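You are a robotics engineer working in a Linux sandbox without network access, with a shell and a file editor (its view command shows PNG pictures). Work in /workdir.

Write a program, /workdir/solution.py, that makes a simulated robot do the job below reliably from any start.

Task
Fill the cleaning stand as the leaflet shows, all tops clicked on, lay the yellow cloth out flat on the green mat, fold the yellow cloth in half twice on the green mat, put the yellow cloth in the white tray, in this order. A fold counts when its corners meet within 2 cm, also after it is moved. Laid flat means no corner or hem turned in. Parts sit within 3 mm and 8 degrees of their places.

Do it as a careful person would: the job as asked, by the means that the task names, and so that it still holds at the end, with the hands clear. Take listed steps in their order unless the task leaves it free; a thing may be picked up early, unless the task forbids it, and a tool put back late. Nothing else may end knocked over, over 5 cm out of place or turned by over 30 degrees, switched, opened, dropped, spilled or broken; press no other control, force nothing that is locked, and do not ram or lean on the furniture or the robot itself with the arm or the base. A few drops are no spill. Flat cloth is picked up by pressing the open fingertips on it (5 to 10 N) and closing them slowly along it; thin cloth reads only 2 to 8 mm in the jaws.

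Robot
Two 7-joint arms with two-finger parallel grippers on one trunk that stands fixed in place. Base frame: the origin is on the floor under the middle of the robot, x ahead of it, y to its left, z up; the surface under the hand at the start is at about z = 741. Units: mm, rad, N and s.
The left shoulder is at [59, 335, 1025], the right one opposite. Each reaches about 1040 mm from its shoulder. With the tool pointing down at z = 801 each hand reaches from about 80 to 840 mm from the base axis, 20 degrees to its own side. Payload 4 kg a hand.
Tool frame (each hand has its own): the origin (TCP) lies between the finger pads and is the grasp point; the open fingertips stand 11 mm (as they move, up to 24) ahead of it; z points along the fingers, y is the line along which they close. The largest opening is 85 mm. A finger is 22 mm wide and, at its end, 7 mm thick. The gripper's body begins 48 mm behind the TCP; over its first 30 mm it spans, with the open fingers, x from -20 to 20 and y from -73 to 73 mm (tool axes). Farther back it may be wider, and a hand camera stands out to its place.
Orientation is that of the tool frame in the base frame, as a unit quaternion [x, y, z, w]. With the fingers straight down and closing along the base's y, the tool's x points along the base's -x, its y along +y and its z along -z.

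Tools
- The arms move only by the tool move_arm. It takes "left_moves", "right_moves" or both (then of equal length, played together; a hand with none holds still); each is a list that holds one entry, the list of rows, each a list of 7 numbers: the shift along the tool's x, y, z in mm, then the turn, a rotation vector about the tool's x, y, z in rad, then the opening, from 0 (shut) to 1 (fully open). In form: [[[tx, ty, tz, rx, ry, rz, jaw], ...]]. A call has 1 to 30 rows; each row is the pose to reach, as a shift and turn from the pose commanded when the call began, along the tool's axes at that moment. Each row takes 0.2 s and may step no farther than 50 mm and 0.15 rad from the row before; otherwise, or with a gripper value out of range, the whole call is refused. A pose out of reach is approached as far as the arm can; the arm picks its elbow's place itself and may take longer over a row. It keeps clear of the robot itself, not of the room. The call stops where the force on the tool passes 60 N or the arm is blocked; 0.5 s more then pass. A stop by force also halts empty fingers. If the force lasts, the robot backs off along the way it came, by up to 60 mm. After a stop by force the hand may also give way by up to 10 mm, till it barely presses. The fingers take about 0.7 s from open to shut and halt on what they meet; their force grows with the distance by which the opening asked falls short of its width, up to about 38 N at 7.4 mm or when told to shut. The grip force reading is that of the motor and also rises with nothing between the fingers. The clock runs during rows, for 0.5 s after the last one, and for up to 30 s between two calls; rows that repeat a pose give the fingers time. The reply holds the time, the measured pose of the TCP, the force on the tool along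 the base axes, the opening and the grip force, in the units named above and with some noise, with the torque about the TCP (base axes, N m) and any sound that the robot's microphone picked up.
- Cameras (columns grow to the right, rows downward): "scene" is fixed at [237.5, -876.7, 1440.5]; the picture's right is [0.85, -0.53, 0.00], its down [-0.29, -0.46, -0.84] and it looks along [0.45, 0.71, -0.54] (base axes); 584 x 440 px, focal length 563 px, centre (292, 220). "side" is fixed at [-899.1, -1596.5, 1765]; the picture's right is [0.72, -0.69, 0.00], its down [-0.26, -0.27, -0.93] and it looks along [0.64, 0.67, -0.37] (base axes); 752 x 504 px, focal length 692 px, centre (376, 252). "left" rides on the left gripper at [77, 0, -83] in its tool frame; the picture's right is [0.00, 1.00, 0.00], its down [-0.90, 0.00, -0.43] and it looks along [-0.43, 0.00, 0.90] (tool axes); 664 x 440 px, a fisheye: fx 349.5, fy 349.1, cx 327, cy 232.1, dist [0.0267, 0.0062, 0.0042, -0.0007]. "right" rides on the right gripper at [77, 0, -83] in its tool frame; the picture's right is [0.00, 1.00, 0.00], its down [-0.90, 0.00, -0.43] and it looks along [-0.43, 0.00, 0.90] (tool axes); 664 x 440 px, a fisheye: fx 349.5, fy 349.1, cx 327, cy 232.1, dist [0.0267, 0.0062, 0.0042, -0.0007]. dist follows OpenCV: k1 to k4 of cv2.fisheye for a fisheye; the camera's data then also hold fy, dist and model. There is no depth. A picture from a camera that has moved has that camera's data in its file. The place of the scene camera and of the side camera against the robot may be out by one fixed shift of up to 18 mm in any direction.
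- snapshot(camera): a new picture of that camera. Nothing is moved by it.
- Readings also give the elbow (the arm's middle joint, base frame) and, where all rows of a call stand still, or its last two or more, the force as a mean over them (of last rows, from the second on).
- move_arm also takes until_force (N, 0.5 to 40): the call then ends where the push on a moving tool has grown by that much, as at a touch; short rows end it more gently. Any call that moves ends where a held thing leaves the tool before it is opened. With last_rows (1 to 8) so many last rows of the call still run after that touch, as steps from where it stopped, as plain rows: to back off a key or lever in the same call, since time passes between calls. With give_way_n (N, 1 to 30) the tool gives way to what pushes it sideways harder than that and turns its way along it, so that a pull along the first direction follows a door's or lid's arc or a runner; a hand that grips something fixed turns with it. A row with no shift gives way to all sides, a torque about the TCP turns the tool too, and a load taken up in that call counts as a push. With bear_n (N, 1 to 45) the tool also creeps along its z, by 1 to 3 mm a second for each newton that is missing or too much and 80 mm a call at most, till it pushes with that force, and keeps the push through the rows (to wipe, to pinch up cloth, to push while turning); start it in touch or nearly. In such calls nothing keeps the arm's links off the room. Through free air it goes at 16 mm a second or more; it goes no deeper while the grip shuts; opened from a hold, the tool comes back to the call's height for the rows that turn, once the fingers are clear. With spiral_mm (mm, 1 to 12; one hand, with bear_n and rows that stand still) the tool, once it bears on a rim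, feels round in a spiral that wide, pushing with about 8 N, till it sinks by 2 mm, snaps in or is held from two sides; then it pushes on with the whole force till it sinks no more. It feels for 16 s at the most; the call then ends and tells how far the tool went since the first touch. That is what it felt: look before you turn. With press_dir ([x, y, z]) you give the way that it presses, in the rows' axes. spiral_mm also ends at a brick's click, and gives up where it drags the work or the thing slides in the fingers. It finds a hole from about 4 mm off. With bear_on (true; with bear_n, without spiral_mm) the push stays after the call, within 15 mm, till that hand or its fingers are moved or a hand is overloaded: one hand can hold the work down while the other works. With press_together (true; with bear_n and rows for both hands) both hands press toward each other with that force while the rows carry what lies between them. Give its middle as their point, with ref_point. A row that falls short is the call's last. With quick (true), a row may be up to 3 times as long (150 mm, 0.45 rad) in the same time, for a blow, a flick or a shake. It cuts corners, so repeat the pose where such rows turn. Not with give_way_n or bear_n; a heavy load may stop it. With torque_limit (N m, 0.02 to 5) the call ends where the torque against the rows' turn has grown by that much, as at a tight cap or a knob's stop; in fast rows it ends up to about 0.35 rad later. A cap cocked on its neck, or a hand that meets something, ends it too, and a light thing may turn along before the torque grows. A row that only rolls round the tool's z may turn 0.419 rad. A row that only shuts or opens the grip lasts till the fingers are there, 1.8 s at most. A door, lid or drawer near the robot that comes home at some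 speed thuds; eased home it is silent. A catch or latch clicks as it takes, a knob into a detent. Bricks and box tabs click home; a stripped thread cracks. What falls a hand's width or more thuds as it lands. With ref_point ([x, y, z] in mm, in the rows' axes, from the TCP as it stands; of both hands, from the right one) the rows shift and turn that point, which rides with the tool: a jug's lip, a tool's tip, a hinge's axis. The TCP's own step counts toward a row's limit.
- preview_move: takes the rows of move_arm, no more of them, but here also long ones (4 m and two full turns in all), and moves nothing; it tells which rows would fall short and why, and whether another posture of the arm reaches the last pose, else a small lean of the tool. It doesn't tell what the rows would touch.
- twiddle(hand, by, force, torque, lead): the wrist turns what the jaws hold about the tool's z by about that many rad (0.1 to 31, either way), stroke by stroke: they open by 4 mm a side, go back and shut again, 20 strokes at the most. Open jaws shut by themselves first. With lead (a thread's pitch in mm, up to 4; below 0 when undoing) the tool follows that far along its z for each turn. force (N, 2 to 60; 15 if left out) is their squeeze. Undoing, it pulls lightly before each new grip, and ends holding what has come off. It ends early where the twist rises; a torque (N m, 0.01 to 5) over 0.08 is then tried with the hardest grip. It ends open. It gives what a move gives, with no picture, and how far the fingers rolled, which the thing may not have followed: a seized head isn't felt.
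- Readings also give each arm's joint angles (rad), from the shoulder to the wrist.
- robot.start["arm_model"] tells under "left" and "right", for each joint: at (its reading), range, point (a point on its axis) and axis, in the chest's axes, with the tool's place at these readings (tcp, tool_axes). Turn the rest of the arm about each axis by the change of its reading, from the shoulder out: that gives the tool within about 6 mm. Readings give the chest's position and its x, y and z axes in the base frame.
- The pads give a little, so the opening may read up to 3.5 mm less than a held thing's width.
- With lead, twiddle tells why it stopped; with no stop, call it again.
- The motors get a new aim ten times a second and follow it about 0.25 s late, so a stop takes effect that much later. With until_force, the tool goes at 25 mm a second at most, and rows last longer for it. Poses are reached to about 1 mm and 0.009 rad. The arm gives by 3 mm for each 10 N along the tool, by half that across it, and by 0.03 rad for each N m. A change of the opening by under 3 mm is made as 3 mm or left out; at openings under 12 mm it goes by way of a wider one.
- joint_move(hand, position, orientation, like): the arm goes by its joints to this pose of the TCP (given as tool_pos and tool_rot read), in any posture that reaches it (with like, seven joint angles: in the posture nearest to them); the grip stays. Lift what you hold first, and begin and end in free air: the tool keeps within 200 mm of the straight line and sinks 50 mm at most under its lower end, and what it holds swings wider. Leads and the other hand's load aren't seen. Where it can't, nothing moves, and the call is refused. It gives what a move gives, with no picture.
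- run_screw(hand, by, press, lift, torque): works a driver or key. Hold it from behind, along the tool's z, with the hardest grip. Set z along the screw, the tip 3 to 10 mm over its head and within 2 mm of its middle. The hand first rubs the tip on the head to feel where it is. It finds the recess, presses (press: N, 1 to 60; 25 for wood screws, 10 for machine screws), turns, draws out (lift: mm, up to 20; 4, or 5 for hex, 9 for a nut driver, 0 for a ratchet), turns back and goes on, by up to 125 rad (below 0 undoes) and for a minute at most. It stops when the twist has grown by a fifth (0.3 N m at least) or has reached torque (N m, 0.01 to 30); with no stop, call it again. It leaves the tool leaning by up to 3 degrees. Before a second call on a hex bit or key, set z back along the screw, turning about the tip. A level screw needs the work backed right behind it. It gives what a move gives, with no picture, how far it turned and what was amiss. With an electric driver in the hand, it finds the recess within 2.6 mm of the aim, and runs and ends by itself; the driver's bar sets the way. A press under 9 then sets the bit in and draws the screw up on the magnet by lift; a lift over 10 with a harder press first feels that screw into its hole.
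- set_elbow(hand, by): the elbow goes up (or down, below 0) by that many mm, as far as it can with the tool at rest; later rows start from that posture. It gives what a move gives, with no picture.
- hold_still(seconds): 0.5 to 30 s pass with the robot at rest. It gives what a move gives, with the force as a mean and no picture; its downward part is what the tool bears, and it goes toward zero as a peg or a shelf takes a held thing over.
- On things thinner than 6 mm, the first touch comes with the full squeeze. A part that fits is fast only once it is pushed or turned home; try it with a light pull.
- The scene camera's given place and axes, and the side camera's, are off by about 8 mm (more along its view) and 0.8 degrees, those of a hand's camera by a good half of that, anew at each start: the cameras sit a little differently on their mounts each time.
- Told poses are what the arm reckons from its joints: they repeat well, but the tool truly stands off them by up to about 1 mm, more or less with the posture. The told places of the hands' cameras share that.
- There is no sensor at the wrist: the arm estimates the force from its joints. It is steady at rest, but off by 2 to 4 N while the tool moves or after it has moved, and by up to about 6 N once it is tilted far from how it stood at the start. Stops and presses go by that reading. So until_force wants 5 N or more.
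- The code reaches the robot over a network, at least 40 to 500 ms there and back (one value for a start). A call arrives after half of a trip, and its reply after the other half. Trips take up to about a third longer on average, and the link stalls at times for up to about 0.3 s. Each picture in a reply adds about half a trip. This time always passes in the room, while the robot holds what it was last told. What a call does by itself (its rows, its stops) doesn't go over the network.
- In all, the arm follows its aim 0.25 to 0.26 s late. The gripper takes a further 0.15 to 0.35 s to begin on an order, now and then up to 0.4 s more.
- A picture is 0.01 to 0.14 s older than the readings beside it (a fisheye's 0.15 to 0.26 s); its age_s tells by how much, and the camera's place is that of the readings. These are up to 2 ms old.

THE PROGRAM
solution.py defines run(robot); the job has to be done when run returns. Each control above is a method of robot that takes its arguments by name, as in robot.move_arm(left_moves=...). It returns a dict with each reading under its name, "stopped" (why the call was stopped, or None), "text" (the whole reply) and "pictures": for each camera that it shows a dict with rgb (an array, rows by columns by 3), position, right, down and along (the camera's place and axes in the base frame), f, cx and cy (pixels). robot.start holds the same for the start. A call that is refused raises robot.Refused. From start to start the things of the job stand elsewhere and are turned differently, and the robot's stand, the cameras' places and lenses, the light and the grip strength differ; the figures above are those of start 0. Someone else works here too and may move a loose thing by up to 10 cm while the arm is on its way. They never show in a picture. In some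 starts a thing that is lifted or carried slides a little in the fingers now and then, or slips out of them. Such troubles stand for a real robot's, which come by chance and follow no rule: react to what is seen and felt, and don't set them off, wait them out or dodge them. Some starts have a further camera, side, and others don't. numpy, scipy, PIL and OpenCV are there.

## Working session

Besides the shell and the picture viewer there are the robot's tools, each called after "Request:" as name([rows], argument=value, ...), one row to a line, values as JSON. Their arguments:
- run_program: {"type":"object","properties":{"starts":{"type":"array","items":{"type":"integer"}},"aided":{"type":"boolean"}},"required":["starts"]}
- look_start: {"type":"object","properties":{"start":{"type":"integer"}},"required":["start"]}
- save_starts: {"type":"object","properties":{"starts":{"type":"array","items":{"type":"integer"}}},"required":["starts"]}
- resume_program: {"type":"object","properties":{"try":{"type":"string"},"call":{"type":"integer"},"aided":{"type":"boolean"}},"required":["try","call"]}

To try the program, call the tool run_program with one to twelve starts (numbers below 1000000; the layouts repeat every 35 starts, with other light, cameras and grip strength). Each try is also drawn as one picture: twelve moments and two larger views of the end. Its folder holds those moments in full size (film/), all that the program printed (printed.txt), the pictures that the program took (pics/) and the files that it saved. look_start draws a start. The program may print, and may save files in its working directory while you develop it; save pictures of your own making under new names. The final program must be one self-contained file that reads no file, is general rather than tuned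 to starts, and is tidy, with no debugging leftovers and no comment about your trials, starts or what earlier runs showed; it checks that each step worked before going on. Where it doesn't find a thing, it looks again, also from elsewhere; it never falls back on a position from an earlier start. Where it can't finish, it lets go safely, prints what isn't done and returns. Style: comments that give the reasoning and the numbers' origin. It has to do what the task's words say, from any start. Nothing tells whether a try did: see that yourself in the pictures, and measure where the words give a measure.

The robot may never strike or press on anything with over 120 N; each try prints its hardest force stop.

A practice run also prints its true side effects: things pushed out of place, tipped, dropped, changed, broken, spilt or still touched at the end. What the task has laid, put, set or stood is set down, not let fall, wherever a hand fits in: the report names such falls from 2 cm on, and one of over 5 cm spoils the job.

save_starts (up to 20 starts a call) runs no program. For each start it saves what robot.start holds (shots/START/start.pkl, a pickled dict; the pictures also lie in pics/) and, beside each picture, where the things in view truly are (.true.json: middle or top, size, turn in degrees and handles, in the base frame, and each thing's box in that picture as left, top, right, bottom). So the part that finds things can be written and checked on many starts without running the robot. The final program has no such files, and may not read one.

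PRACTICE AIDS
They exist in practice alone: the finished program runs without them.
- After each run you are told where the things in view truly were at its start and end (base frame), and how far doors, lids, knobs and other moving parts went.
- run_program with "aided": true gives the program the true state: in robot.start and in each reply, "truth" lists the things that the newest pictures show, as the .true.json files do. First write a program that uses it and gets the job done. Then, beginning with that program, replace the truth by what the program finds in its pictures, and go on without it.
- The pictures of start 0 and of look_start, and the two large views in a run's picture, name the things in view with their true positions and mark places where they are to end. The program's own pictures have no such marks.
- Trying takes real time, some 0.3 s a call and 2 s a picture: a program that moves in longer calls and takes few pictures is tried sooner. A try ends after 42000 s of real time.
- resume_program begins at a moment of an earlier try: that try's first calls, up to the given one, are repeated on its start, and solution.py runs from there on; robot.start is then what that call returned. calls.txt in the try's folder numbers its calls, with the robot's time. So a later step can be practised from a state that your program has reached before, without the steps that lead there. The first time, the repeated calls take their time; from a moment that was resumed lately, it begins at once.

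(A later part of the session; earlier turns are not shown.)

```bash
cd /workdir && cat dev/src/75_clothhands.py
```

```text
# ---------------------------------------------------------------- handling cloth

SIDES = {"left": 1, "right": -1}
AHEAD, LEFT = heading(0), heading(np.pi / 2)
SIDEWAYS = 1.35  # the pitch of a hand that reaches for hanging cloth
LAYER = 0.9  # the cloth's thickness under a fingertip
THINNEST = 0.5  # empty jaws read less
TWO_LAYERS, EIGHT_LAYERS = 3.0, 5.0  # openings that hold them with about 3 and 13 N; crushed, they would pucker
PINCH = 50.0  # the fingers gather this much cloth; less gives no fold that they can hold


def park(rig, hand):
    rig.jaws[hand] = FULL_OPENING
    rig.swing_to(hand, [300, 300, 1030] if hand == "left" else [400, -450, 1030], tool_rot(0))


def park_both(rig):
    for hand in sorted(HANDS, key=lambda hand: rig.pos(hand)[0]):
        with contextlib.suppress(Trouble):
            park(rig, hand)


class ClothHands:
    """Pinches, carries and lays cloth. Places are those of the shut fingertips, and
    they and all yaws are in the mat's axes."""

    def __init__(self, rig, bench):
        self.rig, self.bench, self.mat = rig, bench, bench.mat
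        self.holding = set()
        self.tray = None  # its middle and yaw

    def pose(self, tips, rot):
        """The tool's pose with the fingertips' lowest edge at the height of `tips`."""
        return self.mat.to_base(tips) - tip_ahead(0) * rot[:, 2] + UP * (10 * abs(rot[2, 0]) + 7 * abs(rot[2, 1])), rot

    def tips(self, hand):
        pos, rot = self.rig.pose(hand)
        return (pos - self.pose(np.zeros(3), rot)[0]) @ self.mat.rot

    def yaw(self, hand):
        return yaw_and_lean(self.rig.rot(hand))[0] - self.mat.yaw

    def reaching(self, hand, tips, rot):
        """That pose, with the fingers tipped away from the shoulder as far as the reach demands."""
        arm = self.rig.arms[hand]
        axis = np.cross(heading(arm.outward(self.mat.to_base(tips))), UP)
        for lean in np.arange(0, 1.2, 0.02):
            pose = self.pose(tips, turn(axis * lean) @ rot)
            if arm.spare_reach(*pose) > 10 + min(tips[2] / 10, 20):
                break
        return pose

    def pinch_pose(self, hand, middle, yaws, rim_gap=40):
        """A pose with both fingertips on the cloth, at the first of these yaws that will do.
        For more reach the hand may only tip about the line along which it closes."""
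        if abs(square_radius(middle, *self.tray) - TRAY / 2) < rim_gap:
            raise Trouble("the tray's rim is in the way")
        for pitch, yaw in itertools.product((0, -0.1, 0.1, -0.2, 0.2, -0.3, 0.3, -0.45, 0.45, 0.6, 0.75, 0.9), yaws):
            pos, rot = self.pose(middle, pitched(self.mat.yaw + yaw, pitch))
            if (self.bench.clearance((pos, rot), PINCH, self.bench.cloud()) > 5
                    and all(self.rig.can_work_at(hand, pos + height * UP, rot) for height in (0, 70))):
                return pos, rot
        raise Trouble("the cloth is out of reach")

    def see(self, place, whole=True, hand="right"):
        """Look down on the cloth; it is looked for all along the bench if it is not at `place`."""
        elsewhere = [(-30, -60, 0), (-60, -370, 0), (-60, 200, 0), (120, -250, 0)]
        for attempt in range(8):
            target = self.mat.to_base(place)
            pitch = np.interp(target[0], [760, 1000], [0.25, 0.8])  # far places can only be seen aslant
            view = self.rig.look_at(hand, target, 435 + 10 * attempt, pitched(self.mat.yaw, pitch), 0.23)
            try:
                patch = Patch(view, self.mat)
            except Trouble:
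                place = elsewhere[attempt % 4]
                continue
            print('patch', patch.whole, '%.2f' % (patch.area / CLOTH ** 2), 'box', np.round(patch.box()[2:]), patch.side_lengths().round(), np.array([c.flaw for c in patch.four_corners()]).round(1)); CLOTH_(self.mat, snap=False) #DEV
            if patch.whole or not whole:
                return patch
            place = patch.middle
        raise Trouble("the yellow cloth is not in view")

    def approach(self, patch, poses, seen_within, opening=PINCH):
        """Bring open hands over their poses, and see that the cloth has not been moved meanwhile."""
        rig, middle = self.rig, np.mean([pos for pos, _ in poses.values()], axis=0)
        for hand, (pos, rot) in sorted(poses.items(), reverse=True):
            rig.jaws[hand] = opening
            rig.swing_to(hand, pos + 160 * UP + 60 * unit(pos - middle), rot, ASIDE[hand] * (len(poses) > 1))
        rig.travel({hand: [(pos + 70 * UP, rot)] for hand, (pos, rot) in poses.items()})
        if seen_within and not all(patch.still_there(rig.look(hand), at_height(self.tips(hand), 0), seen_within)
                                   for hand in poses):
            raise Trouble("the cloth is no longer where it was")

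    def touch(self, hand, pos, rot):
        self.rig.go(hand, pos + 30 * UP, rot)
        self.rig.feel(hand, pos - 24 * UP, rot, stride=5)
        print('felt', hand, self.tips(hand), 'pitch %.2f' % rot[2, 0]) #DEV

    def gather(self, poses):
        """Press the open fingertips on the cloth and close them slowly along it.
        Of layers that lie flat on each other, this takes the top one alone."""
        rig = self.rig
        for hand, pose in poses.items():
            self.touch(hand, *pose)
        rig.fingers(poses, [PINCH, PINCH, *np.linspace(PINCH, 0, 15), 0, 0, 0], bear_n=7)
        print('pinched', *[(hand, rig.opening(hand), self.tips(hand)[2].round(1)) for hand in poses]); [rig.look(hand) for hand in poses] #DEV
        self.holding |= set(poses)
        self.check_hold()

    def pinch(self, patch, poses, seen_within=190):
        self.approach(patch, poses, seen_within)
        self.gather(poses)

    def pinch_corner(self, patch, corner, inward):
        """A pinch that takes all four layers of the folded cloth: one finger pins them down
        inside the corner, and the other, lower by their thickness, sweeps in along the mat."""
        rig, opening, way = self.rig, PINCH + 12, self.mat.rot @ inward
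        pos, rot = self.pinch_pose("right", corner + (PINCH - opening / 2) * inward, [bearing(inward) - np.pi / 2], 32)

        def rolled(jaw):
            """The tool's axes at that opening, and the way from the pinning fingertip to the TCP."""
            axes = turn(np.cross(way, UP) * 4 * LAYER / max(jaw + 7, 26)) @ rot  # a fingertip is 7 mm thick
            return axes, -axes @ [0, np.copysign(jaw / 2, way @ axes[:, 1]), tip_ahead(opening)]

        axes, arm = rolled(opening)
        pose = pos + tip_ahead(opening) * (rot - axes)[:, 2], axes
        self.approach(patch, {"right": pose}, 150, opening)
        self.touch("right", *pose)
        pin, jaws = rig.pos("right") - arm, np.pad(np.linspace(opening, EIGHT_LAYERS, 18), (2, 3), "edge")
        rig.send({"right": [(*rig.row_to("right", pin + rolled(jaw)[1], rolled(jaw)[0]), jaw) for jaw in jaws]}, bear_n=9)
        print('edge pinched', self.rig.opening('right'), self.tips('right'), corner + PINCH * inward); self.rig.look('right'); CLOTH_(self.mat, snap=False) #DEV
        self.holding.add("right")
        self.check_hold()

    def shut_on(self, hand):
        """Close the fingers without pressing on anything; tells whether they caught cloth."""
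        jaw = self.rig.jaws[hand]
        self.rig.fingers([hand], [*np.linspace(jaw, 0, 8), 0, 0, 0])
        print('shut', hand, self.tips(hand), self.rig.opening(hand)); self.rig.look(hand) #DEV
        if self.rig.opening(hand) > THINNEST:
            self.holding.add(hand)
        else:
            self.rig.fingers([hand], [jaw])
        return hand in self.holding

    def take_lowest_corner(self, hand, holder):
        """Take what hangs lowest from the other hand: that can only be a corner. The hand
        comes from the side with its camera underneath, which looks level at a pitch of 1.1."""
        rig, side, top, widths = self.rig, SIDES[hand], self.tips(holder), {}
        outward, yaw = side * self.mat.rot @ LEFT, self.mat.yaw + side * np.pi / 2
        rig.jaws[hand] = FULL_OPENING
        rig.swing_to(hand, self.mat.to_base(at_height(top, 265)) + 190 * outward, pitched(yaw, -1.1))
        # The corner has to hang edge on, or the fingers would only push it away.
        for spin in side * np.array([-1.6, -0.9, -0.2, 0.5]):
            self.carry({holder: [(top, spin, 0)] * 3})
            widths[spin] = np.ptp(hanging_tip([rig.look(hand)], self.mat, top, depth=0)[:, 0])
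            if widths[spin] < 42:
                break
        self.carry({holder: [(top, min(widths, key=widths.get), 0)]})
        height, views = hanging_tip([rig.look(hand)], self.mat, top, depth=0)[:, 2].min(), []
        for x, y in ((-110, 150), (90, 150), (0, 130)):
            rig.go(hand, self.mat.to_base(at_height(top, height + 50) + x * AHEAD) + y * outward, within=10)
            views.append(rig.look(hand))
        tip = hanging_tip(views, self.mat, top)
        grip = at_height(tip.mean(axis=0), max(tip[:, 2].min() + 26, 105))  # the camera stays off the bench
        print('lowest', hand, np.round(list(widths.values())), height, grip); CLOTH_(self.mat, 'hanging', False) #DEV
        rot = pitched(yaw, -SIDEWAYS)
        pos = self.mat.to_base(grip) - 5 * rot[:, 2]
        rig.jaws[hand] = 70
        rig.travel({hand: [(pos + 90 * outward, rot), (pos, rot)]}, stride=15)
        if not self.shut_on(hand):
            rig.go(hand, pos + 140 * outward, within=10)
        return hand in self.holding

    def hand_over(self, hand):
        """The other hand hangs the cloth up, this one takes its lowest corner, and the two come level."""
        holder, side = min(set(HANDS) - {hand}), SIDES[hand]
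        if hand in self.holding:
            self.release([hand])
        self.carry({holder: [(at_height(self.mat.to_local([530, -15 - 115 * side, 0]), 480), -side * np.pi / 2, 0)]})
        if not any(self.take_lowest_corner(hand, holder) for _ in range(3)):
            raise Trouble("the fingers miss the hanging corner")
        middle, half, _ = self.grips()
        angles = np.linspace(0.3, np.pi / 2, 5)
        spokes = [(half - 8) * (side * np.sin(angle) * LEFT - np.cos(angle) * UP) for angle in angles]
        least_pitch = 0.7 * (half < 100)  # upright, the hands can't come closer than 170 mm
        print('chord', 2 * half) #DEV
        self.carry({hand: [(middle + spoke, side * np.pi / 2, -max(SIDEWAYS * np.cos(angle), least_pitch))
                           for spoke, angle in zip(spokes, angles)],
                    holder: [(middle - spoke, yaw, 0)
                             for spoke, yaw in zip(spokes, np.linspace(self.yaw(holder), -side * np.pi / 2, 5))]})

    def has_hold(self):
        return all(self.rig.opening(hand) > THINNEST and self.rig.squeeze(hand) > 0.6 for hand in self.holding)

    def check_hold(self):
        if not self.has_hold():
            raise Trouble("the cloth is not in the fingers")

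    def tighten(self):
        """For a light grip. The jaws may lag, miss the opening by 1 mm, or at first squeeze hard and then grip anew."""
        rig = self.rig
        for step, hand in itertools.product((0, 0.5, 0.5, 0, 0.5, 0, 0), sorted(self.holding)):
            if not 2.8 < rig.squeeze(hand) < 22:
                rig.fingers([hand], [rig.jaws[hand] - step * (rig.squeeze(hand) < 22)] * 8)
                print('tighten', hand, self.rig.jaws[hand], self.rig.opening(hand), self.rig.squeeze(hand)) #DEV
        self.check_hold()

    def carry(self, paths, stride=30):
        """Move the hands together, each through its list of (tips, yaw, pitch)."""
        self.rig.travel({hand: [self.reaching(hand, tips, pitched(self.mat.yaw + yaw, pitch)) for tips, yaw, pitch in path]
                         for hand, path in paths.items()}, within=8, stride=stride)
        self.check_hold()

    def grips(self):
        """The middle between the hands that hold, half their distance, and the yaw that they face."""
        left, right = (self.tips(hand if hand in self.holding else min(self.holding)) for hand in HANDS)
        return (left + right) / 2, norm(left - right) / 2, bearing(across(right - left))

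    def carry_abreast(self, path, half, stride=30, left_lower=0.0):
        """Both hands, 2 * half apart, take their middle through a list of (place, yaw)."""
        paths = {}
        for hand, side in SIDES.items():
            askew = wrap(self.yaw(hand) - self.grips()[2])  # on the way, the pads come in line with the cloth
            turns = np.linspace(askew, np.copysign(np.pi / 2, askew), len(path))
            drops = [left_lower * (side > 0)] * (len(path) - 1) + [0]
            paths[hand] = [(place + side * half * across(heading(yaw)) - drop * UP, yaw + own, 0)
                           for (place, yaw), own, drop in zip(path, turns, drops)]
        self.carry(paths, stride)

    def widen(self, half):
        """Draw the hands apart till they are 2 * half apart, or the cloth is taut."""
        _, apart, yaw = self.grips()

        def routes(run):
            return {hand: [(self.rig.pos(hand) + side * run * across(heading(self.mat.yaw + yaw)), self.rig.rot(hand))]
                    for hand, side in SIDES.items()}

        if half > apart + 3 and self.rig.play(routes(half - apart), stride=3, until_force=7):
            self.rig.travel(routes(-6), within=8)
        print('widen', half, apart, self.grips()[1]) #DEV
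        self.check_hold()

    def release(self, hands, opening=45):
        self.holding -= set(hands)
        self.rig.fingers(hands, [15, opening, opening])
        self.lift(hands)

    def lift(self, hands):
        """Draw the fingers back along themselves, then rise clear of all that stands on the bench."""
        routes = {}
        for hand in hands:
            pos, rot = self.rig.pose(hand)
            pos = pos - 45 * rot[:, 2]
            routes[hand] = [(self.rig.arms[hand].within_reach(own, rot), rot)
                            for own in (pos, at_height(pos, max(pos[2], self.mat.centre[2] + 195)))]
        if self.rig.play(routes, stride=30):  # the robot also stops where cloth parts from open fingers
            self.rig.travel({hand: own[-1:] for hand, own in routes.items()}, within=60, stride=30)

    def slide(self, ways, moves, spin=0.0, **options):
        """Move hands from where they are, each along its way and turning by `spin`, through (run, rise, opening)."""
        self.holding = set()
        self.rig.send({hand: [(*[run * self.mat.rot @ way + rise * UP, run * spin * UP] @ self.rig.rot(hand), jaw)
                              for run, rise, jaw in moves] for hand, way in ways.items()}, **options)
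        print('slid', *[(self.tips(h).round(), self.rig.force(h)) for h in ways], self.rig.state['stopped']) #DEV
        self.lift(ways)

    def iron(self, patch, corner):
        """Take a pucker out of a corner: one hand presses on it, and the other, which
        presses harder on the cloth's middle, draws it out from under those fingers."""
        way = unit(patch.middle - corner.tip)
        presser, hand = sorted(HANDS, key=lambda hand: SIDES[hand] * way[1])
        poses = {hand: self.pose(corner.tip + 230 * way, self.pinch_pose(hand, corner.tip + 305 * way, [0])[1]),
                 presser: self.pinch_pose(presser, corner.tip + 20 * way, [0], 15)}
        self.approach(patch, poses, 0, 0)
        for own, pose in poses.items():
            self.touch(own, *pose)
        self.rig.fingers([presser], [0] * 8, bear_n=5, bear_on=True)
        self.slide({hand: way}, [(run, 0, 0) for run in (0, 0, *np.linspace(0, 75, 20))], bear_n=20)
        self.lift([presser])

    def keep_one_hold(self):
        """After a mishap: one hand keeps what it has, and the other gets clear. Tells whether one had anything."""
        keepers = [hand for hand in sorted(self.holding) if self.rig.opening(hand) > THINNEST]
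        if keepers:
            other = min(set(HANDS) - {keepers[0]})
            self.release([other])
            park(self.rig, other)
        return bool(keepers)

    def let_go(self):
        """After a mishap: set the cloth down if it still hangs from a hand, and get both hands clear."""
        rig = self.rig
        keepers = [hand for hand in HANDS if rig.jaws[hand] == 0 and rig.opening(hand) > THINNEST
                   and (self.tips(hand)[2] > 130 or self.tips(hand)[0] < BENCH_FRONT + 40)][-1:]
        self.holding = set()
        for hand in sorted(HANDS, key=keepers.count):
            with contextlib.suppress(Trouble):
                if hand in keepers:
                    spot = np.array([-60, 60 * SIDES[hand] - 60, 0])
                    rig.play({hand: [(rig.pos(hand) + max(200 - self.tips(hand)[2], 0) * UP, rig.rot(hand))]})
                    rig.swing_to(hand, *self.pose(at_height(spot, 250), pitched(self.mat.yaw + SIDES[hand], 0)))
                    self.carry({hand: [(at_height(spot, 50), SIDES[hand], 0)]})
            with contextlib.suppress(Trouble):
                self.release([hand])
                if keepers:
                    park(rig, hand)
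        park_both(rig)


def laying_path(end, way, hang, drag):
    """Places through which cloth that hangs that far down is laid out behind the hands.
    The start is shallow, so that the hem is dragged out by `drag` mm rather than tucked under."""
    start = at_height(end - way * (hang - end[2] + drag), hang + 15)
    return [start + 40 * UP, start, start + way * (drag + 50) - 60 * UP, end]
```

```bash
cd /workdir && cat dev/src/70_clothsight.py && cat dev/src/10_cam.py
```

```text
# ---------------------------------------------------------------- seeing the cloth

CLOTH = 297.0  # its side when it lies relaxed; it can be pushed together by some per cent
TRAY, TRAY_RIM = 212.0, 23.0  # the side of the tray's rim, and its height over the mat


def yellowness(view):
    """From -1 to 1, and 0 half way across the cloth's edge."""
    red, green_part, blue = cv2.split(cv2.GaussianBlur(view.colour, (0, 0), 0.7))
    return np.clip(4 * ((np.minimum(red, green_part) - blue) / (green_part + 0.03) - 0.31), -1, 1)


def across(direction):
    return np.cross(UP, direction)


def square_radius(points, middle, yaw):
    """Half the side of the least square with that middle and yaw that holds the points."""
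    return np.abs(((points - middle) @ turn(yaw * UP))[..., :2]).max()


def line_through(points):
    """The best straight line: a point, its direction from first to last, and the worst miss."""
    middle = points.mean(axis=0)
    direction = np.linalg.svd(points - middle, full_matrices=False)[2][0]
    direction *= np.sign(direction @ (points[-1] - points[0]))
    return middle, direction, np.abs((points - middle) @ across(direction)).max()


def hanging_tip(views, mat, top, depth=130):
    """The lowest 30 mm of the cloth that hangs from `top`, as those points (mat's axes) within
    `depth` of it along y that every view shows yellow, or all but one in which a finger hides them."""
    points = at_height(top, 0) + np.mgrid[-130:131:3, -depth:depth + 1:3, 50:int(top[2]) - 70:2].reshape(3, -1).T
    hidden = np.zeros(len(points))
    for view in views:
        pixels = np.rint(view.project(mat.to_base(points))).astype(int)
        inside = view.inside(pixels)
        columns, rows = pixels[inside].T
        fingers = view.own_fingers()
        yellow = ndimage.binary_dilation(yellowness(view) > -0.25, iterations=2)  # edge on, the tip is very thin
        cloth = np.any([fingers, *blobs(yellow | fingers, 2000)], axis=0)
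        hidden = hidden[inside] + fingers[rows, columns]
        keep = cloth[rows, columns] & (hidden < len(views) / 2)
        points, hidden = points[inside][keep], hidden[keep]
    if len(points) < 30:
        raise Trouble("the cloth does not hang from the hand")
    lowest = points[np.argmin(points[:, 2] + 10 * hidden)]
    return points[(np.abs(points - lowest) <= [40, 40, 30]).all(axis=1)]


def search_tray(views, mat):
    """The middle of the tray and the yaw of its sides (mat's axes), from its rim: a thin bright square."""
    pitch = 1.5
    x, y = np.meshgrid(np.arange(-100, 520, pitch), np.arange(-600, -30, pitch))
    grid = np.dstack([x, y, np.full_like(x, TRAY_RIM)])
    ridges = [cv2.morphologyEx(np.log(view.value + 0.05), cv2.MORPH_TOPHAT, disc(3)) for view in views]
    ridge = seen_from_above(views, [np.minimum(own / 0.08, 1) for own in ridges],
                            [view.own_fingers() for view in views], mat.to_base(grid))
    best = (0.0, None, None)
    for yaw in np.arange(-np.pi / 4, np.pi / 4, 0.02):
        corners = 110 + ring(TRAY / np.sqrt(2) / pitch, 4) @ turn(UP * (yaw + np.pi / 4)).T
        square = cv2.polylines(np.zeros((221, 221), np.float32), [np.rint(corners[:, :2]).astype(np.int32)], True, 1.0)
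        match = cv2.filter2D(ridge, -1, square / square.sum(), borderType=cv2.BORDER_CONSTANT)
        if match.max() > best[0]:
            best = (match.max(), at_height(grid.reshape(-1, 3)[np.argmax(match)], 0), yaw)
    print('tray', best, mat.to_base(best[1]), np.degrees(best[2] + mat.yaw)) #DEV
    return best[1:] if best[0] > 0.4 else None  # that share of the rim has to show


class Corner:
    """Where two stretches of an outline meet; both run away from there in steps of 1 mm."""

    def __init__(self, stretches):
        (a, first, bend_a), (b, second, bend_b) = (line_through(own[8:48]) for own in stretches)
        self.edges, self.inward = (first, second), unit(first + second)
        self.angle = wrap(bearing(second) - bearing(first))
        self.point = a + first * ((b - a) @ across(second)) / min(first @ across(second), -0.3)
        self.tip = stretches[0][0]
        # Below 1 for a corner of the cloth that lies open: square, sharp, and with straight edges.
        self.flaw = max(abs(self.angle - np.pi / 2) / 0.3, norm(self.point - self.tip) / 8.5, max(bend_a, bend_b) / 2.4)


class Patch:
    """The cloth as one view from above shows it, in the mat's axes."""

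    def __init__(self, view, mat):
        x, y = np.meshgrid(np.arange(BENCH_FRONT - 60, 460), np.arange(-680, BENCH_LEFT))
        self.mat, self.grid = mat, np.dstack([x, y, np.zeros_like(x)])
        yellow, known = self.yellow_in(view)
        if not (found := blobs(yellow, 4000)):
            raise Trouble("the yellow cloth is not in view")
        self.mask = ndimage.binary_fill_holes(found[0])
        self.whole = known[ndimage.binary_dilation(self.mask, iterations=3)].all()
        self.points = self.grid[self.mask]
        self.area, self.middle = len(self.points), self.points.mean(axis=0)
        self.depth = ndimage.distance_transform_edt(self.mask)  # how far inside the outline
        light = sample(np.log(view.colour[..., 1] + 0.05), view.project(mat.to_base(self.grid)))
        self.light = cv2.GaussianBlur(light, (0, 0), 1.5)
        # The outline runs anticlockwise in even steps of 1 mm.
        rim = ndimage.gaussian_filter1d(outline(self.mask)[::-1], 1.0, axis=0, mode="wrap") + self.grid[0, 0, :2]
        walked = np.cumsum(np.linalg.norm(rim - np.roll(rim, 1, axis=0), axis=1))
        steps = np.arange(walked[-1])
        self.outline = np.column_stack([*(np.interp(steps, walked, axis) for axis in rim.T), 0 * steps])
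        self.corners = sorted(map(self.corner_at, self.bends()), key=lambda corner: corner.flaw)

    def yellow_in(self, view):
        """Which points of the grid are yellow in that view, and which it shows at all.
        The sheen on a ridge is pale, so thin slits are closed."""
        pixels = view.project(self.mat.to_base(self.grid + 1.5 * UP))
        known = view.inside(pixels) & (sample(view.own_fingers().astype(np.float32), pixels) < 0.5)
        yellow = known & (sample(yellowness(view), pixels) > 0)
        return cv2.morphologyEx(yellow.astype(np.uint8), cv2.MORPH_CLOSE, disc(4)) > 0, known

    def still_there(self, view, point, radius):
        """Whether a close view shows the outline round that point where it was, within some 10 mm."""
        yellow, known = self.yellow_in(view)
        known &= np.linalg.norm(self.grid - point, axis=2) < radius
        rim = self.mask & ~ndimage.binary_erosion(self.mask)
        print('still', np.sum(known & (yellow != self.mask)) / max(np.sum(known & rim), 1), np.sum(known & rim)) #DEV
        return np.sum(known & (yellow != self.mask)) <= 10 * np.sum(known & rim)

    def bends(self):
        """The steps at which the outline turns left sharply."""
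        ahead, behind = np.roll(self.outline, -12, axis=0) - self.outline, self.outline - np.roll(self.outline, 12, axis=0)
        turning = np.arctan2(np.cross(behind, ahead)[:, 2], np.sum(behind * ahead, axis=1))
        return np.flatnonzero((turning > 0.6) & (turning == ndimage.maximum_filter1d(turning, 31, mode="wrap")))

    def corner_at(self, step):
        reach = np.arange(min(int(CLOTH), len(self.outline) // 2))
        return Corner([self.outline[(step + way * reach) % len(self.outline)] for way in (1, -1)])

    def farthest(self, direction):
        """The corner, good or bad, that lies farthest that way."""
        return max(self.corners or [self.corner_at(np.argmax(self.outline @ direction))],
                   key=lambda corner: corner.tip @ direction)

    def inward(self, point, radius=45):
        return unit(self.points[np.linalg.norm(self.points - point, axis=1) < radius].mean(axis=0) - point)

    def next_corner(self, held):
        """Of the corners on the robot's side, the outermost as seen from the held one at the left.
        No cloth lies beyond the line between the two, where it would stay draped over it."""
        far = [corner for corner in self.corners if norm(corner.tip - at_height(held, 0)) > 130]
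        return min(far or [self.farthest(-LEFT)], key=lambda corner: bearing(across(corner.tip - held)))

    def true_edges(self):
        """Pairs of open corners with a whole side between them; seen from outside, the left one first."""
        pairs = itertools.permutations([corner for corner in self.corners if corner.flaw < 1], 2)
        return [(left.point, right.point) for left, right in pairs
                if 0.88 * CLOTH < norm(side := right.point - left.point) < 1.05 * CLOTH
                and min(left.edges[0] @ side, -right.edges[1] @ side) > 0.95 * norm(side)]

    def shadows(self):
        """Where narrow shadows lie; smooth cloth has none."""
        return cv2.morphologyEx(self.light, cv2.MORPH_BLACKHAT, disc(7)) > 0.08

    def creases(self):
        """The area of those shadows, well inside the outline."""
        return np.sum(self.shadows() & (self.depth > 20))

    def flaw_at(self, corner):
        """Below 1 where the corner lies open. One that curls keeps its outline, but is 30 % darker, not 10."""
        light = self.light[(self.depth > 4) & (np.linalg.norm(self.grid - corner.tip, axis=2) < 35)]
        return max(corner.flaw, (np.median(light) - light.min()) / 0.18 if len(light) else 0)

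    def smooth_place(self):
        """As far out as smooth cloth leaves room for a pinch, best to the far left, where a
        folded cloth has its corners; and the radius of the largest smooth circle."""
        room = ndimage.distance_transform_edt(self.mask & ~self.shadows())[self.mask]
        worth = np.minimum(room, 42) + 0.01 * np.linalg.norm(self.points - self.middle + [10, 20, 0], axis=1)
        return self.points[np.argmax(worth)], room.max()

    def is_flat(self, slack):
        """Four true corners and the full size: no corner or hem is turned in. The least tuck shortens a side by 10 mm."""
        return (self.area > 0.95 * CLOTH ** 2 and self.side_lengths().min() > 0.97 * CLOTH - 1.5 * slack
                and max(map(self.flaw_at, self.four_corners())) < 1.15 + slack / 6)

    def is_rectangle(self, length, width, less=10, more=14, share=0.92):
        """Whether it fills a rectangle of about that size. Edges that miss each other by
        20 mm in a fold add 10 mm to the length, and the fold's bulge adds about 4 more."""
        _, _, *size = self.box()
        excess = np.array(size) - [length, width]
        print('rectangle?', excess, self.area / np.prod(size), self.creases()) #DEV
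        return -less < excess.min() and excess.max() < more and self.area > share * np.prod(size)

    def box(self):
        """The least rectangle round the cloth: its middle, the direction of the axis that
        points most nearly at the robot, and its length that way and across."""
        (x, y), _, degrees = cv2.minAreaRect(self.outline[:, :2].astype(np.float32))
        way = -heading(wrap(4 * np.radians(degrees)) / 4)
        return np.array([x, y, 0.0]), way, np.ptp(self.outline @ way), np.ptp(self.outline @ across(way))

    def four_corners(self):
        """Of a roughly rectangular cloth, anticlockwise from the near left one."""
        way = self.box()[1]
        return [self.farthest(heading(bearing(way) + (k - 0.5) * np.pi / 2)) for k in range(4)]

    def side_lengths(self):
        """The near, right, far and left side."""
        points = np.array([corner.point for corner in self.four_corners()])
        return np.linalg.norm(np.roll(points, -1, axis=0) - points, axis=1)

# ---------------------------------------------------------------- pictures

class View:
    """A hand camera's picture and the fisheye projection that goes with it."""

    def __init__(self, picture, hand, tool_pose, opening, mount):
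        self.hand, self.opening = hand, opening
        self.tool_pos, self.tool_rot = tool_pose
        self.rgb = np.ascontiguousarray(picture["rgb"], np.uint8)
        self.told_focal = np.array([picture["f"], picture.get("fy", picture["f"])], float)
        self.centre = np.array([picture["cx"], picture["cy"]], float)
        self.told_pos = np.array(picture["position"], float)
        self.told_rot = np.column_stack([picture[k] for k in ("right", "down", "along")])
        # Radius in the picture (in focal lengths) against the angle off the axis.
        self.angles = np.linspace(0.0, 1.55, 400)
        if picture.get("model") == "fisheye":
            self.radii = self.angles * np.polyval([*picture["dist"][::-1], 1.0], self.angles ** 2)
        else:
            self.radii = np.tan(self.angles)
        self.remount(mount)
        # Bench and walls are grey, so the near-grey pixels give brightness and colour cast.
        raw = self.rgb.astype(np.float32)
        few = raw[::4, ::4].reshape(-1, 3)
        grey = few[(few.min(1) > 0.78 * few.max(1)) & (few.max(1) > 60)]
        self.colour = raw / (np.median(grey, axis=0) if len(grey) > 300 else np.float32(150))
        hsv = cv2.cvtColor(cv2.GaussianBlur(self.colour, (0, 0), 0.7), cv2.COLOR_RGB2HSV)
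        self.hue, self.saturation, self.value = cv2.split(hsv)
        self.paint_maps = {}

    def hued(self, low, high, saturation, value=0.2):
        """Pixels with a hue from low to high (degrees, may pass 360)."""
        return (((self.hue - low) % 360 < high - low) & (self.saturation > saturation)
                & (self.value > value))

    def remount(self, mount):
        """Correct the told data: shift and turn in camera axes, then focal length."""
        self.pos = self.told_pos + self.told_rot @ mount[:3]
        self.rot = self.told_rot @ turn(mount[3:6])
        self.focal = self.told_focal * (1 + mount[6])

    def project_tool(self, points):
        return self.project(self.tool_pos + np.asarray(points, float) @ self.tool_rot.T)

    def project(self, points):
        local = (np.asarray(points, float) - self.pos) @ self.rot
        off_axis = np.maximum(np.hypot(local[..., 0], local[..., 1]), 1e-9)
        radius = np.interp(np.arctan2(off_axis, local[..., 2]), self.angles, self.radii)
        return local[..., :2] * (radius / off_axis)[..., None] * self.focal + self.centre

    def rays(self, pixels):
        flat = (np.asarray(pixels, float) - self.centre) / self.focal
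        angle = np.interp(np.linalg.norm(flat, axis=-1), self.radii, self.angles)[..., None]
        return np.concatenate([unit(flat) * np.sin(angle), np.cos(angle)], -1) @ self.rot.T

    def on_plane(self, pixels, z):
        rays = self.rays(pixels)
        return self.pos + rays * ((z - self.pos[2]) / np.minimum(rays[..., 2:], -1e-3))

    def inside(self, pixels, margin=0):
        rows, columns = self.rgb.shape[:2]
        u, v = pixels[..., 0], pixels[..., 1]
        return (u >= margin) & (v >= margin) & (u <= columns - 1 - margin) & (v <= rows - 1 - margin)

    def covered_by(self, clouds, margin=2):
        """The pixels that the convex hulls of these point clouds hide."""
        mask = np.zeros(self.rgb.shape[:2], np.uint8)
        for cloud in clouds:
            cv2.fillConvexPoly(mask, cv2.convexHull(np.rint(self.project(cloud)).astype(np.int32)), 1)
        return cv2.dilate(mask, disc(margin)) > 0

    def own_fingers(self):
        return self.covered_by(self.tool_pos + box_corners(finger_boxes(self.opening)) @ self.tool_rot.T)


def disc(radius):
    return cv2.getStructuringElement(cv2.MORPH_ELLIPSE, (2 * radius + 1, 2 * radius + 1))


def sample(image, pixels):
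    """Bilinear values of an image at an array of (column, row) places."""
    pixels = np.asarray(pixels, np.float32)
    grid = pixels if pixels.ndim == 3 else pixels.reshape(1, -1, 2)
    values = cv2.remap(image, grid, None, cv2.INTER_LINEAR, borderMode=cv2.BORDER_REPLICATE)
    return values.reshape(pixels.shape[:-1] + image.shape[2:])


def blobs(mask, least=1):
    """Masks of the connected regions of at least that many pixels, largest first."""
    count, labels, stats, _ = cv2.connectedComponentsWithStats(mask.astype(np.uint8))
    order = sorted(range(1, count), key=lambda k: -stats[k, cv2.CC_STAT_AREA])
    return [labels == k for k in order if stats[k, cv2.CC_STAT_AREA] >= least]


def outline(mask):
    contours = cv2.findContours(mask.astype(np.uint8), cv2.RETR_EXTERNAL, cv2.CHAIN_APPROX_NONE)[0]
    return max(contours, key=cv2.contourArea)[:, 0].astype(float)


def peak_offsets(strength, offsets):
    """Place and height of each row's highest value, refined by a parabola."""
    best = np.argmax(strength[:, 1:-1], axis=1) + 1
    before, top, after = (strength[np.arange(len(best)), best + k] for k in (-1, 0, 1))
    fine = np.clip(0.5 * (before - after) / np.minimum(before - 2 * top + after, -1e-9), -1, 1)
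    return offsets[best] + fine * (offsets[1] - offsets[0]), top
```

```bash
cd /workdir && cat dev/src/20_arm.py && cat dev/src/90_main.py
```

```text
# ---------------------------------------------------------------- arms

ASIDE = {"left": 0.0, "right": 0.3}  # when both hands work together, the right elbow makes room for the left wrist


class Arm:
    """Kinematics of one arm, from robot.start["arm_model"]."""

    def __init__(self, start, hand):
        model = start["arm_model"][hand]
        origin, axes = np.array(start["chest position"]), np.array(start["chest axes"])
        self.zero = np.array(model["at"])
        self.limits = np.array(model["range"])
        self.points = origin + np.array(model["point"]) @ axes
        self.axes = unit(np.array(model["axis"]) @ axes)
        self.tcp = origin + np.array(model["tcp"]) @ axes
        self.tool = Rotation.from_matrix((np.array(model["tool_axes"]) @ axes).T).as_matrix()
        self.shoulder, elbow, wrist = self.points[[1, 3, 5]]
        self.span = norm(elbow - self.shoulder) + norm(wrist - elbow)
        self.hand_length = norm(self.tcp - wrist)

    def forward(self, joints):
        """TCP, tool axes, and a point on and the direction of every joint's axis."""
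        rot, shift, points, axes = np.eye(3), np.zeros(3), [], []
        for point, axis, angle in zip(self.points, self.axes, joints - self.zero):
            points.append(rot @ point + shift)
            axes.append(rot @ axis)
            step = turn(axis * angle)
            shift, rot = shift + rot @ (point - step @ point), rot @ step
        return rot @ self.tcp + shift, rot @ self.tool, np.array(points), np.array(axes)

    def follow(self, joints, pos, rot, elbow_y=None, rounds=3):
        """Joint angles at a nearby pose, by least joint motion as the robot picks them;
        with elbow_y, the one posture that has the elbow at that y."""
        for _ in range(rounds):
            tcp, tool, points, axes = self.forward(joints)
            jacobian = np.vstack([np.cross(axes, tcp - points).T / 1000, axes.T])
            error = np.r_[(pos - tcp) / 1000, cv2.Rodrigues(rot @ tool.T)[0].ravel()]
            if elbow_y is not None:
                sway = np.cross(axes, points[3] - points)[:, 1] * (np.arange(7) < 3) / 1000
                jacobian = np.vstack([jacobian, sway])
                error = np.r_[error, np.clip(elbow_y - points[3, 1], -20, 20) / 1000]
            damped = jacobian @ jacobian.T + 1e-5 * np.eye(len(error))
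            step = jacobian.T @ np.linalg.solve(damped, error)
            joints = joints + step * min(1.0, 0.5 / max(np.abs(step).max(), 1e-9))
        return joints

    def posture(self, pos, rot, elbow_y):
        """Joint angles for any pose, elbow up: followed from a plain posture with the fingers down."""
        joints = np.array([0.0, 0.6, 0.0, 1.3, 0.0, 1.24, 0.0])
        plain = self.forward(joints)[:2]
        for share in np.linspace(0, 1, 20):
            joints = self.follow(joints, *self.between(plain, (pos, rot), share), elbow_y)
        return joints

    def give(self, joints, force):
        """How far a force on the TCP bends the arm. These joint stiffnesses (N mm per rad)
        match the stated 3 mm for 10 N, and show that it bends outward as well as up."""
        tcp, _, points, axes = self.forward(joints)
        levers = np.cross(axes, tcp - points)
        return levers.T @ (levers @ force / np.repeat([1.8e6, 5e5], [4, 3]))

    def wrist(self, pos, rot):
        return pos - self.hand_length * rot[:, 2]

    def spare_reach(self, pos, rot):
        """How much farther from the shoulder the wrist could be."""
        return self.span - norm(self.wrist(pos, rot) - self.shoulder)

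    def within_reach(self, pos, rot):
        """The position, drawn in toward the shoulder at the same height if it is too far."""
        pos = np.array(pos, float)
        for _ in range(4):
            pos += heading(self.outward(self.wrist(pos, rot))) * min(self.spare_reach(pos, rot) - 20, 0)
        return pos

    def outward(self, pos):
        return bearing(pos - self.shoulder)

    def between(self, start, end, share):
        """The pose that share of the way from one pose to another. The wrist's stop lies
        where the camera faces the shoulder, so a large turn goes round the other way."""
        numbers = []
        for pos, rot in (start, end):
            yaw, lean = yaw_and_lean(rot)
            numbers.append(np.r_[pos, self.outward(pos) + wrap(yaw - self.outward(pos)), lean])
        change = numbers[1] - numbers[0]
        if abs(wrap(change[3])) < 0.6:
            change[3] = wrap(change[3])
        mixed = numbers[0] + share * change
        return mixed[:3], tool_rot(mixed[3], mixed[4:])


class Rig:
    """The robot, moved by poses in the base frame."""

    def __init__(self, robot):
        self.robot = robot
        self.state = robot.start
        self.arms = {hand: Arm(robot.start, hand) for hand in HANDS}
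        self.jaws = {hand: FULL_OPENING for hand in HANDS}
        self.mounts = {hand: np.zeros(7) for hand in HANDS}
        self.clicks = 0
        self.wall_y = 400.0  # beside the left elbow; on the safe side until the mat is found

    def pos(self, hand):
        return np.array(self.state[hand + "_tool_pos"], float)

    def rot(self, hand):
        return Rotation.from_quat(self.state[hand + "_tool_rot"]).as_matrix()

    def pose(self, hand):
        return self.pos(hand), self.rot(hand)

    def joints(self, hand):
        return np.array(self.state[hand + "_joint angles"], float)

    def opening(self, hand):
        return self.state[hand + "_opening"]

    def squeeze(self, hand):
        return self.state[hand + "_gripper_force"]

    def force(self, hand):
        return np.array(self.state[hand + "_contact_force"], float)

    def look(self, hand):
        picture = self.robot.snapshot(camera=hand)["pictures"][hand]
        return View(picture, hand, self.pose(hand), self.opening(hand), self.mounts[hand])

    def steps(self, routes, stride):
        """Cut routes (hand: list of poses, played together) into rows of at most
        `stride` mm and 0.13 rad, which leaves room under the limit of 0.15 rad."""
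        rows = {hand: [] for hand in routes}
        here = {hand: self.pose(hand) for hand in routes}
        for leg in zip(*routes.values()):
            count = 1
            for hand, goal in zip(routes, leg):
                probe = [self.arms[hand].between(here[hand], goal, s)[1] for s in np.linspace(0, 1, 5)]
                angle = 4 * max(norm(rotvec_of(a.T @ b)) for a, b in zip(probe, probe[1:]))
                count = max(count, int(np.ceil(max(norm(goal[0] - here[hand][0]) / stride, angle / 0.13))))
            for hand, goal in zip(routes, leg):
                rows[hand] += [self.arms[hand].between(here[hand], goal, (k + 1) / count) for k in range(count)]
                here[hand] = goal
        return rows

    def row_to(self, hand, pos, rot):
        """The shift and turn, in the tool's axes, from where the hand is to that pose."""
        return (pos - self.pos(hand)) @ self.rot(hand), rotvec_of(self.rot(hand).T @ rot)

    def send(self, rows, **options):
        """One move_arm call; rows are (shift, turn, opening in mm) in the tool's axes."""
        moves = {hand + "_moves": [[[*map(float, shift), *map(float, spin), float(np.clip(jaw / FULL_OPENING, 0, 1))]
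                                    for shift, spin, jaw in own]] for hand, own in rows.items()}
        try:
            self.state = self.robot.move_arm(**moves, **options)
        except self.robot.Refused as refusal:
            raise Trouble(f"a move was refused: {refusal}") from None
        for hand, own in rows.items():
            self.jaws[hand] = own[-1][2]
        self.clicks += any(word in str(self.state.get("heard")) for word in ("snap", "click"))
        return self.state["stopped"]

    def play(self, routes, stride=45.0, jaw=None, **options):
        """Run routes; returns why the robot stopped early, or None. Two resting rows end
        them, because pictures lag the readings and the arm takes that long to settle."""
        poses = {hand: own + own[-1:] * 2 for hand, own in self.steps(routes, stride).items()}
        if not self.spares_wall(poses.get("left", [])):
            raise Trouble("the left elbow would come too near the wall")
        while any(poses.values()):
            rows = {hand: [(*self.row_to(hand, *pose), self.jaws[hand] if jaw is None else jaw) for pose in own[:30]]
                    for hand, own in poses.items()}
            # A rotation vector flips over at half a turn, so a call ends before that.
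            count = min(next((k for k, row in enumerate(own) if norm(row[1]) > 2.9), len(own))
                        for own in rows.values())
            stopped = self.send({hand: own[:max(count, 1)] for hand, own in rows.items()}, **options)
            if stopped:
                return stopped
            poses = {hand: own[max(count, 1):] for hand, own in poses.items()}
        return None

    def travel(self, routes, within=3.0, **options):
        """Run routes through free air, and make sure that the hands arrive."""
        for _ in range(3):
            if stopped := self.play(routes, **options):
                raise Trouble(stopped)
            routes = {hand: own[-1:] for hand, own in routes.items()}
            miss = max(norm(self.pos(hand) - own[0][0]) for hand, own in routes.items())
            if miss < within:
                return
        if miss > max(within, 3):
            raise Trouble(f"a hand stays {miss:.0f} mm short of its aim")

    def go(self, hand, pos, rot=None, **options):
        self.travel({hand: [(np.asarray(pos, float), self.rot(hand) if rot is None else rot)]}, **options)

    def feel(self, hand, pos, rot=None, force=6.0, stride=4.0):
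        """Move slowly until the push has grown by `force`; tells whether it did."""
        goal = (np.asarray(pos, float), self.rot(hand) if rot is None else rot)
        return bool(self.play({hand: [goal]}, stride, until_force=force))

    def fingers(self, hands, openings, **options):
        """Stand still and step the fingers through openings (mm), one a row."""
        still = np.zeros(3)
        return self.send({hand: [(still, still, jaw) for jaw in openings] for hand in hands}, **options)

    def press(self, hand, force, floor):
        """Push down harder and harder, till there is a click, that force is reached or the
        TCP has sunk to the height `floor`; then ease off. The arm is a spring, so the aim
        goes on against the way that it bends or has strayed, which keeps the push straight."""
        clicks, start, jaw = self.clicks, self.pos(hand), self.jaws[hand]
        sunk = still = np.zeros(3)
        for _ in range(14):
            missing = force - self.force(hand)[2]
            if self.clicks > clicks or missing < 2 or self.pos(hand)[2] < floor:
                break
            bend = self.arms[hand].give(self.joints(hand), min(2 * missing, 16) * UP)
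            step = -(bend + at_height(self.pos(hand) - start, 0)) @ self.rot(hand)
            stopped = self.send({hand: [(step * share, still, jaw) for share in (0.5, 1, 1, 1)]})
            sunk = still if stopped else sunk + step  # a stop takes the aim back by itself
            print('press', self.pos(hand) - UP * floor, self.force(hand), self.state.get('heard'), self.opening(hand), (stopped or '')[:70]) #DEV
            if stopped:
                break
        self.send({hand: [(-sunk * share, still, jaw) for share in (0.25, 0.5, 0.75, 1, 1)]})

    def sound_posture(self, hand, pos, rot, aside=0.0):
        """Joint angles with the elbow between shoulder and wrist, and well off the wall;
        or to the right of there by that share of the radius of the circle on which it can swing."""
        arm = self.arms[hand]
        radius = np.sqrt(max(arm.spare_reach(pos, rot), 0) * arm.span / 2)
        midway = (arm.shoulder[1] + arm.wrist(pos, rot)[1]) / 2 - aside * radius
        return arm.posture(pos, rot, np.clip(self.wall_y - 250, midway - 130, midway - 20))

    def arms_fit(self, poses):
        """Whether both hands can hover over these poses at once: the robot keeps the arms' middle lines 127 mm apart."""
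        lines = []
        for hand, (pos, rot) in poses.items():
            tcp, _, points, _ = self.arms[hand].forward(self.sound_posture(hand, pos + 70 * UP, rot, ASIDE[hand]))
            lines.append(np.linspace(points[[3, 5]], [points[5], tcp], 20).reshape(-1, 3))
        return np.linalg.norm(lines[0][:, None] - lines[1], axis=2).min() > 133

    def can_work_at(self, hand, pos, rot):
        """Whether a pose is in reach, off the joints' stops, and with the wrist not so
        straight that small moves would swing the arm about."""
        arm = self.arms[hand]
        if arm.spare_reach(pos, rot) < 10 or abs(wrap(yaw_and_lean(rot)[0] - arm.outward(pos))) > 2.6:
            return False
        joints = self.sound_posture(hand, pos, rot)
        inside = (joints > arm.limits[:, 0] + 0.2) & (joints < arm.limits[:, 1] - [0.2, 0.2, 0.2, 0.15, 0.5, 0.08, 0.2])
        return inside.all() and joints[5] > 0.35 and norm(arm.forward(joints)[0] - pos) < 2

    def swing_to(self, hand, pos, rot, aside=0.0, halvings=2):
        """Go by the joints, high in the air, into a sound posture; rows let the elbow drift.
        Where the robot finds no way, it goes in shorter stages."""
        like = self.sound_posture(hand, self.arms[hand].within_reach(pos, rot), rot, aside)
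        pos, rot = self.arms[hand].forward(like)[:2]
        try:
            self.state = self.robot.joint_move(hand=hand, position=pos.tolist(), like=like.tolist(),
                                               orientation=Rotation.from_matrix(rot).as_quat().tolist())
        except self.robot.Refused:
            if halvings == 0:
                return self.go(hand, pos, rot, within=10)
            self.swing_to(hand, *self.arms[hand].between(self.pose(hand), (pos, rot), 0.5), aside, halvings - 1)
            return self.swing_to(hand, pos, rot, aside, halvings - 1)
        if self.state["stopped"]:
            raise Trouble(self.state["stopped"])
        self.fingers([hand], [self.jaws[hand]])  # time to settle

    def look_at(self, hand, target, distance, rot, slant=0.2):
        """A picture with the target that far away, in the part clear of the fingers;
        a slant of 0.48 would put it in the middle."""
        self.jaws[hand] = FULL_OPENING
        self.swing_to(hand, target - rot @ (distance * unit([-slant, 0, 1]) + HAND_CAMERA), rot)
        return self.look(hand)

    def spares_wall(self, poses, margin=0.0):
        """Whether the left elbow would stay off the wall through these rows."""
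        arm, joints = self.arms["left"], self.joints("left")
        limit = max(self.wall_y - 95 - margin, arm.forward(joints)[2][3, 1] + 5)  # the elbow's shell is 65 mm thick
        for pos, rot in poses:
            joints = arm.follow(joints, pos, rot)
            if arm.forward(joints)[2][3, 1] > limit:
                return False
        return True


# ---------------------------------------------------------------- the whole job

def survey_mat(rig, x, y):
    """Look for the mat round that place, and calibrate both hand cameras on it from several sides."""
    bench_z = 741.0  # as given; the fit finds the true height
    park(rig, "right")
    mat = rough_mat([rig.look_at("left", np.array([x, y, bench_z]), 420, pitched(-0.6, 0.3))], bench_z)
    views = []
    for hand, side in (("left", 1), ("right", -1)):
        for distance, yaw, lean in ((370, -2.2, 0.2), (290, -1.2, 0.35), (390, 0, 0.1), (250, 0, 0.4), (330, 1.2, 0.1)):
            target = mat.centre + [-40, 50 * side, 0]
            out = rig.arms[hand].outward(target)
            views.append(rig.look_at(hand, target, distance, tool_rot(out + side * yaw, lean * heading(out))))
            mat = rough_mat(views, bench_z) if len(views) > 2 else mat
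        park(rig, hand)
    mat, rig.mounts = calibrate(views, mat)
    rig.wall_y = min(mat.to_base([x, WALL, 0])[1] for x in (-450, -150))
    # The left hand does the fine work: close views of one edge pin its camera down at that range.
    edge = mat.to_base([-mat.half, 0, 0])
    for yaw in (2.0, 0.0, -2.0):
        rig.swing_to("left", edge + 170 * UP, tool_rot(rig.arms["left"].outward(edge) + yaw))
        rig.go("left", edge + 65 * UP)
        views.append(rig.look("left"))
        rig.go("left", edge + 170 * UP, within=10)
    mat, rig.mounts = calibrate(views, mat)
    print('mat', mat.centre, np.degrees(mat.yaw), mat.half * 2, *[m * [1, 1, 1, 57, 57, 57, 100] for m in rig.mounts.values()], np.median(abs(calibrate.fit.fun))); SAVE(mat, rig.mounts) #DEV
    return mat


def find_mat(rig):
    """First straight ahead, then elsewhere on the bench."""
    for x, y in ((600, 0), (620, 200), (600, -180), (760, 60)):
        with contextlib.suppress(Trouble):
            return survey_mat(rig, x, y)
    raise Trouble("the green mat is not in view")


def run(robot):
    rig = Rig(robot)
    to_do = ["fill the cleaning stand", "spread, fold and put away the yellow cloth"]
    try:
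        bench = Bench(find_mat(rig))
        Fitter(rig, bench).fill()
        to_do.pop(0)
        print('STAND DONE') #DEV
        Folder(rig, bench).finish()
        print("Done.")
    except Trouble as trouble:
        print(f"Not done: {'; '.join(to_do)}. Reason: {trouble}.")
    park_both(rig)
```

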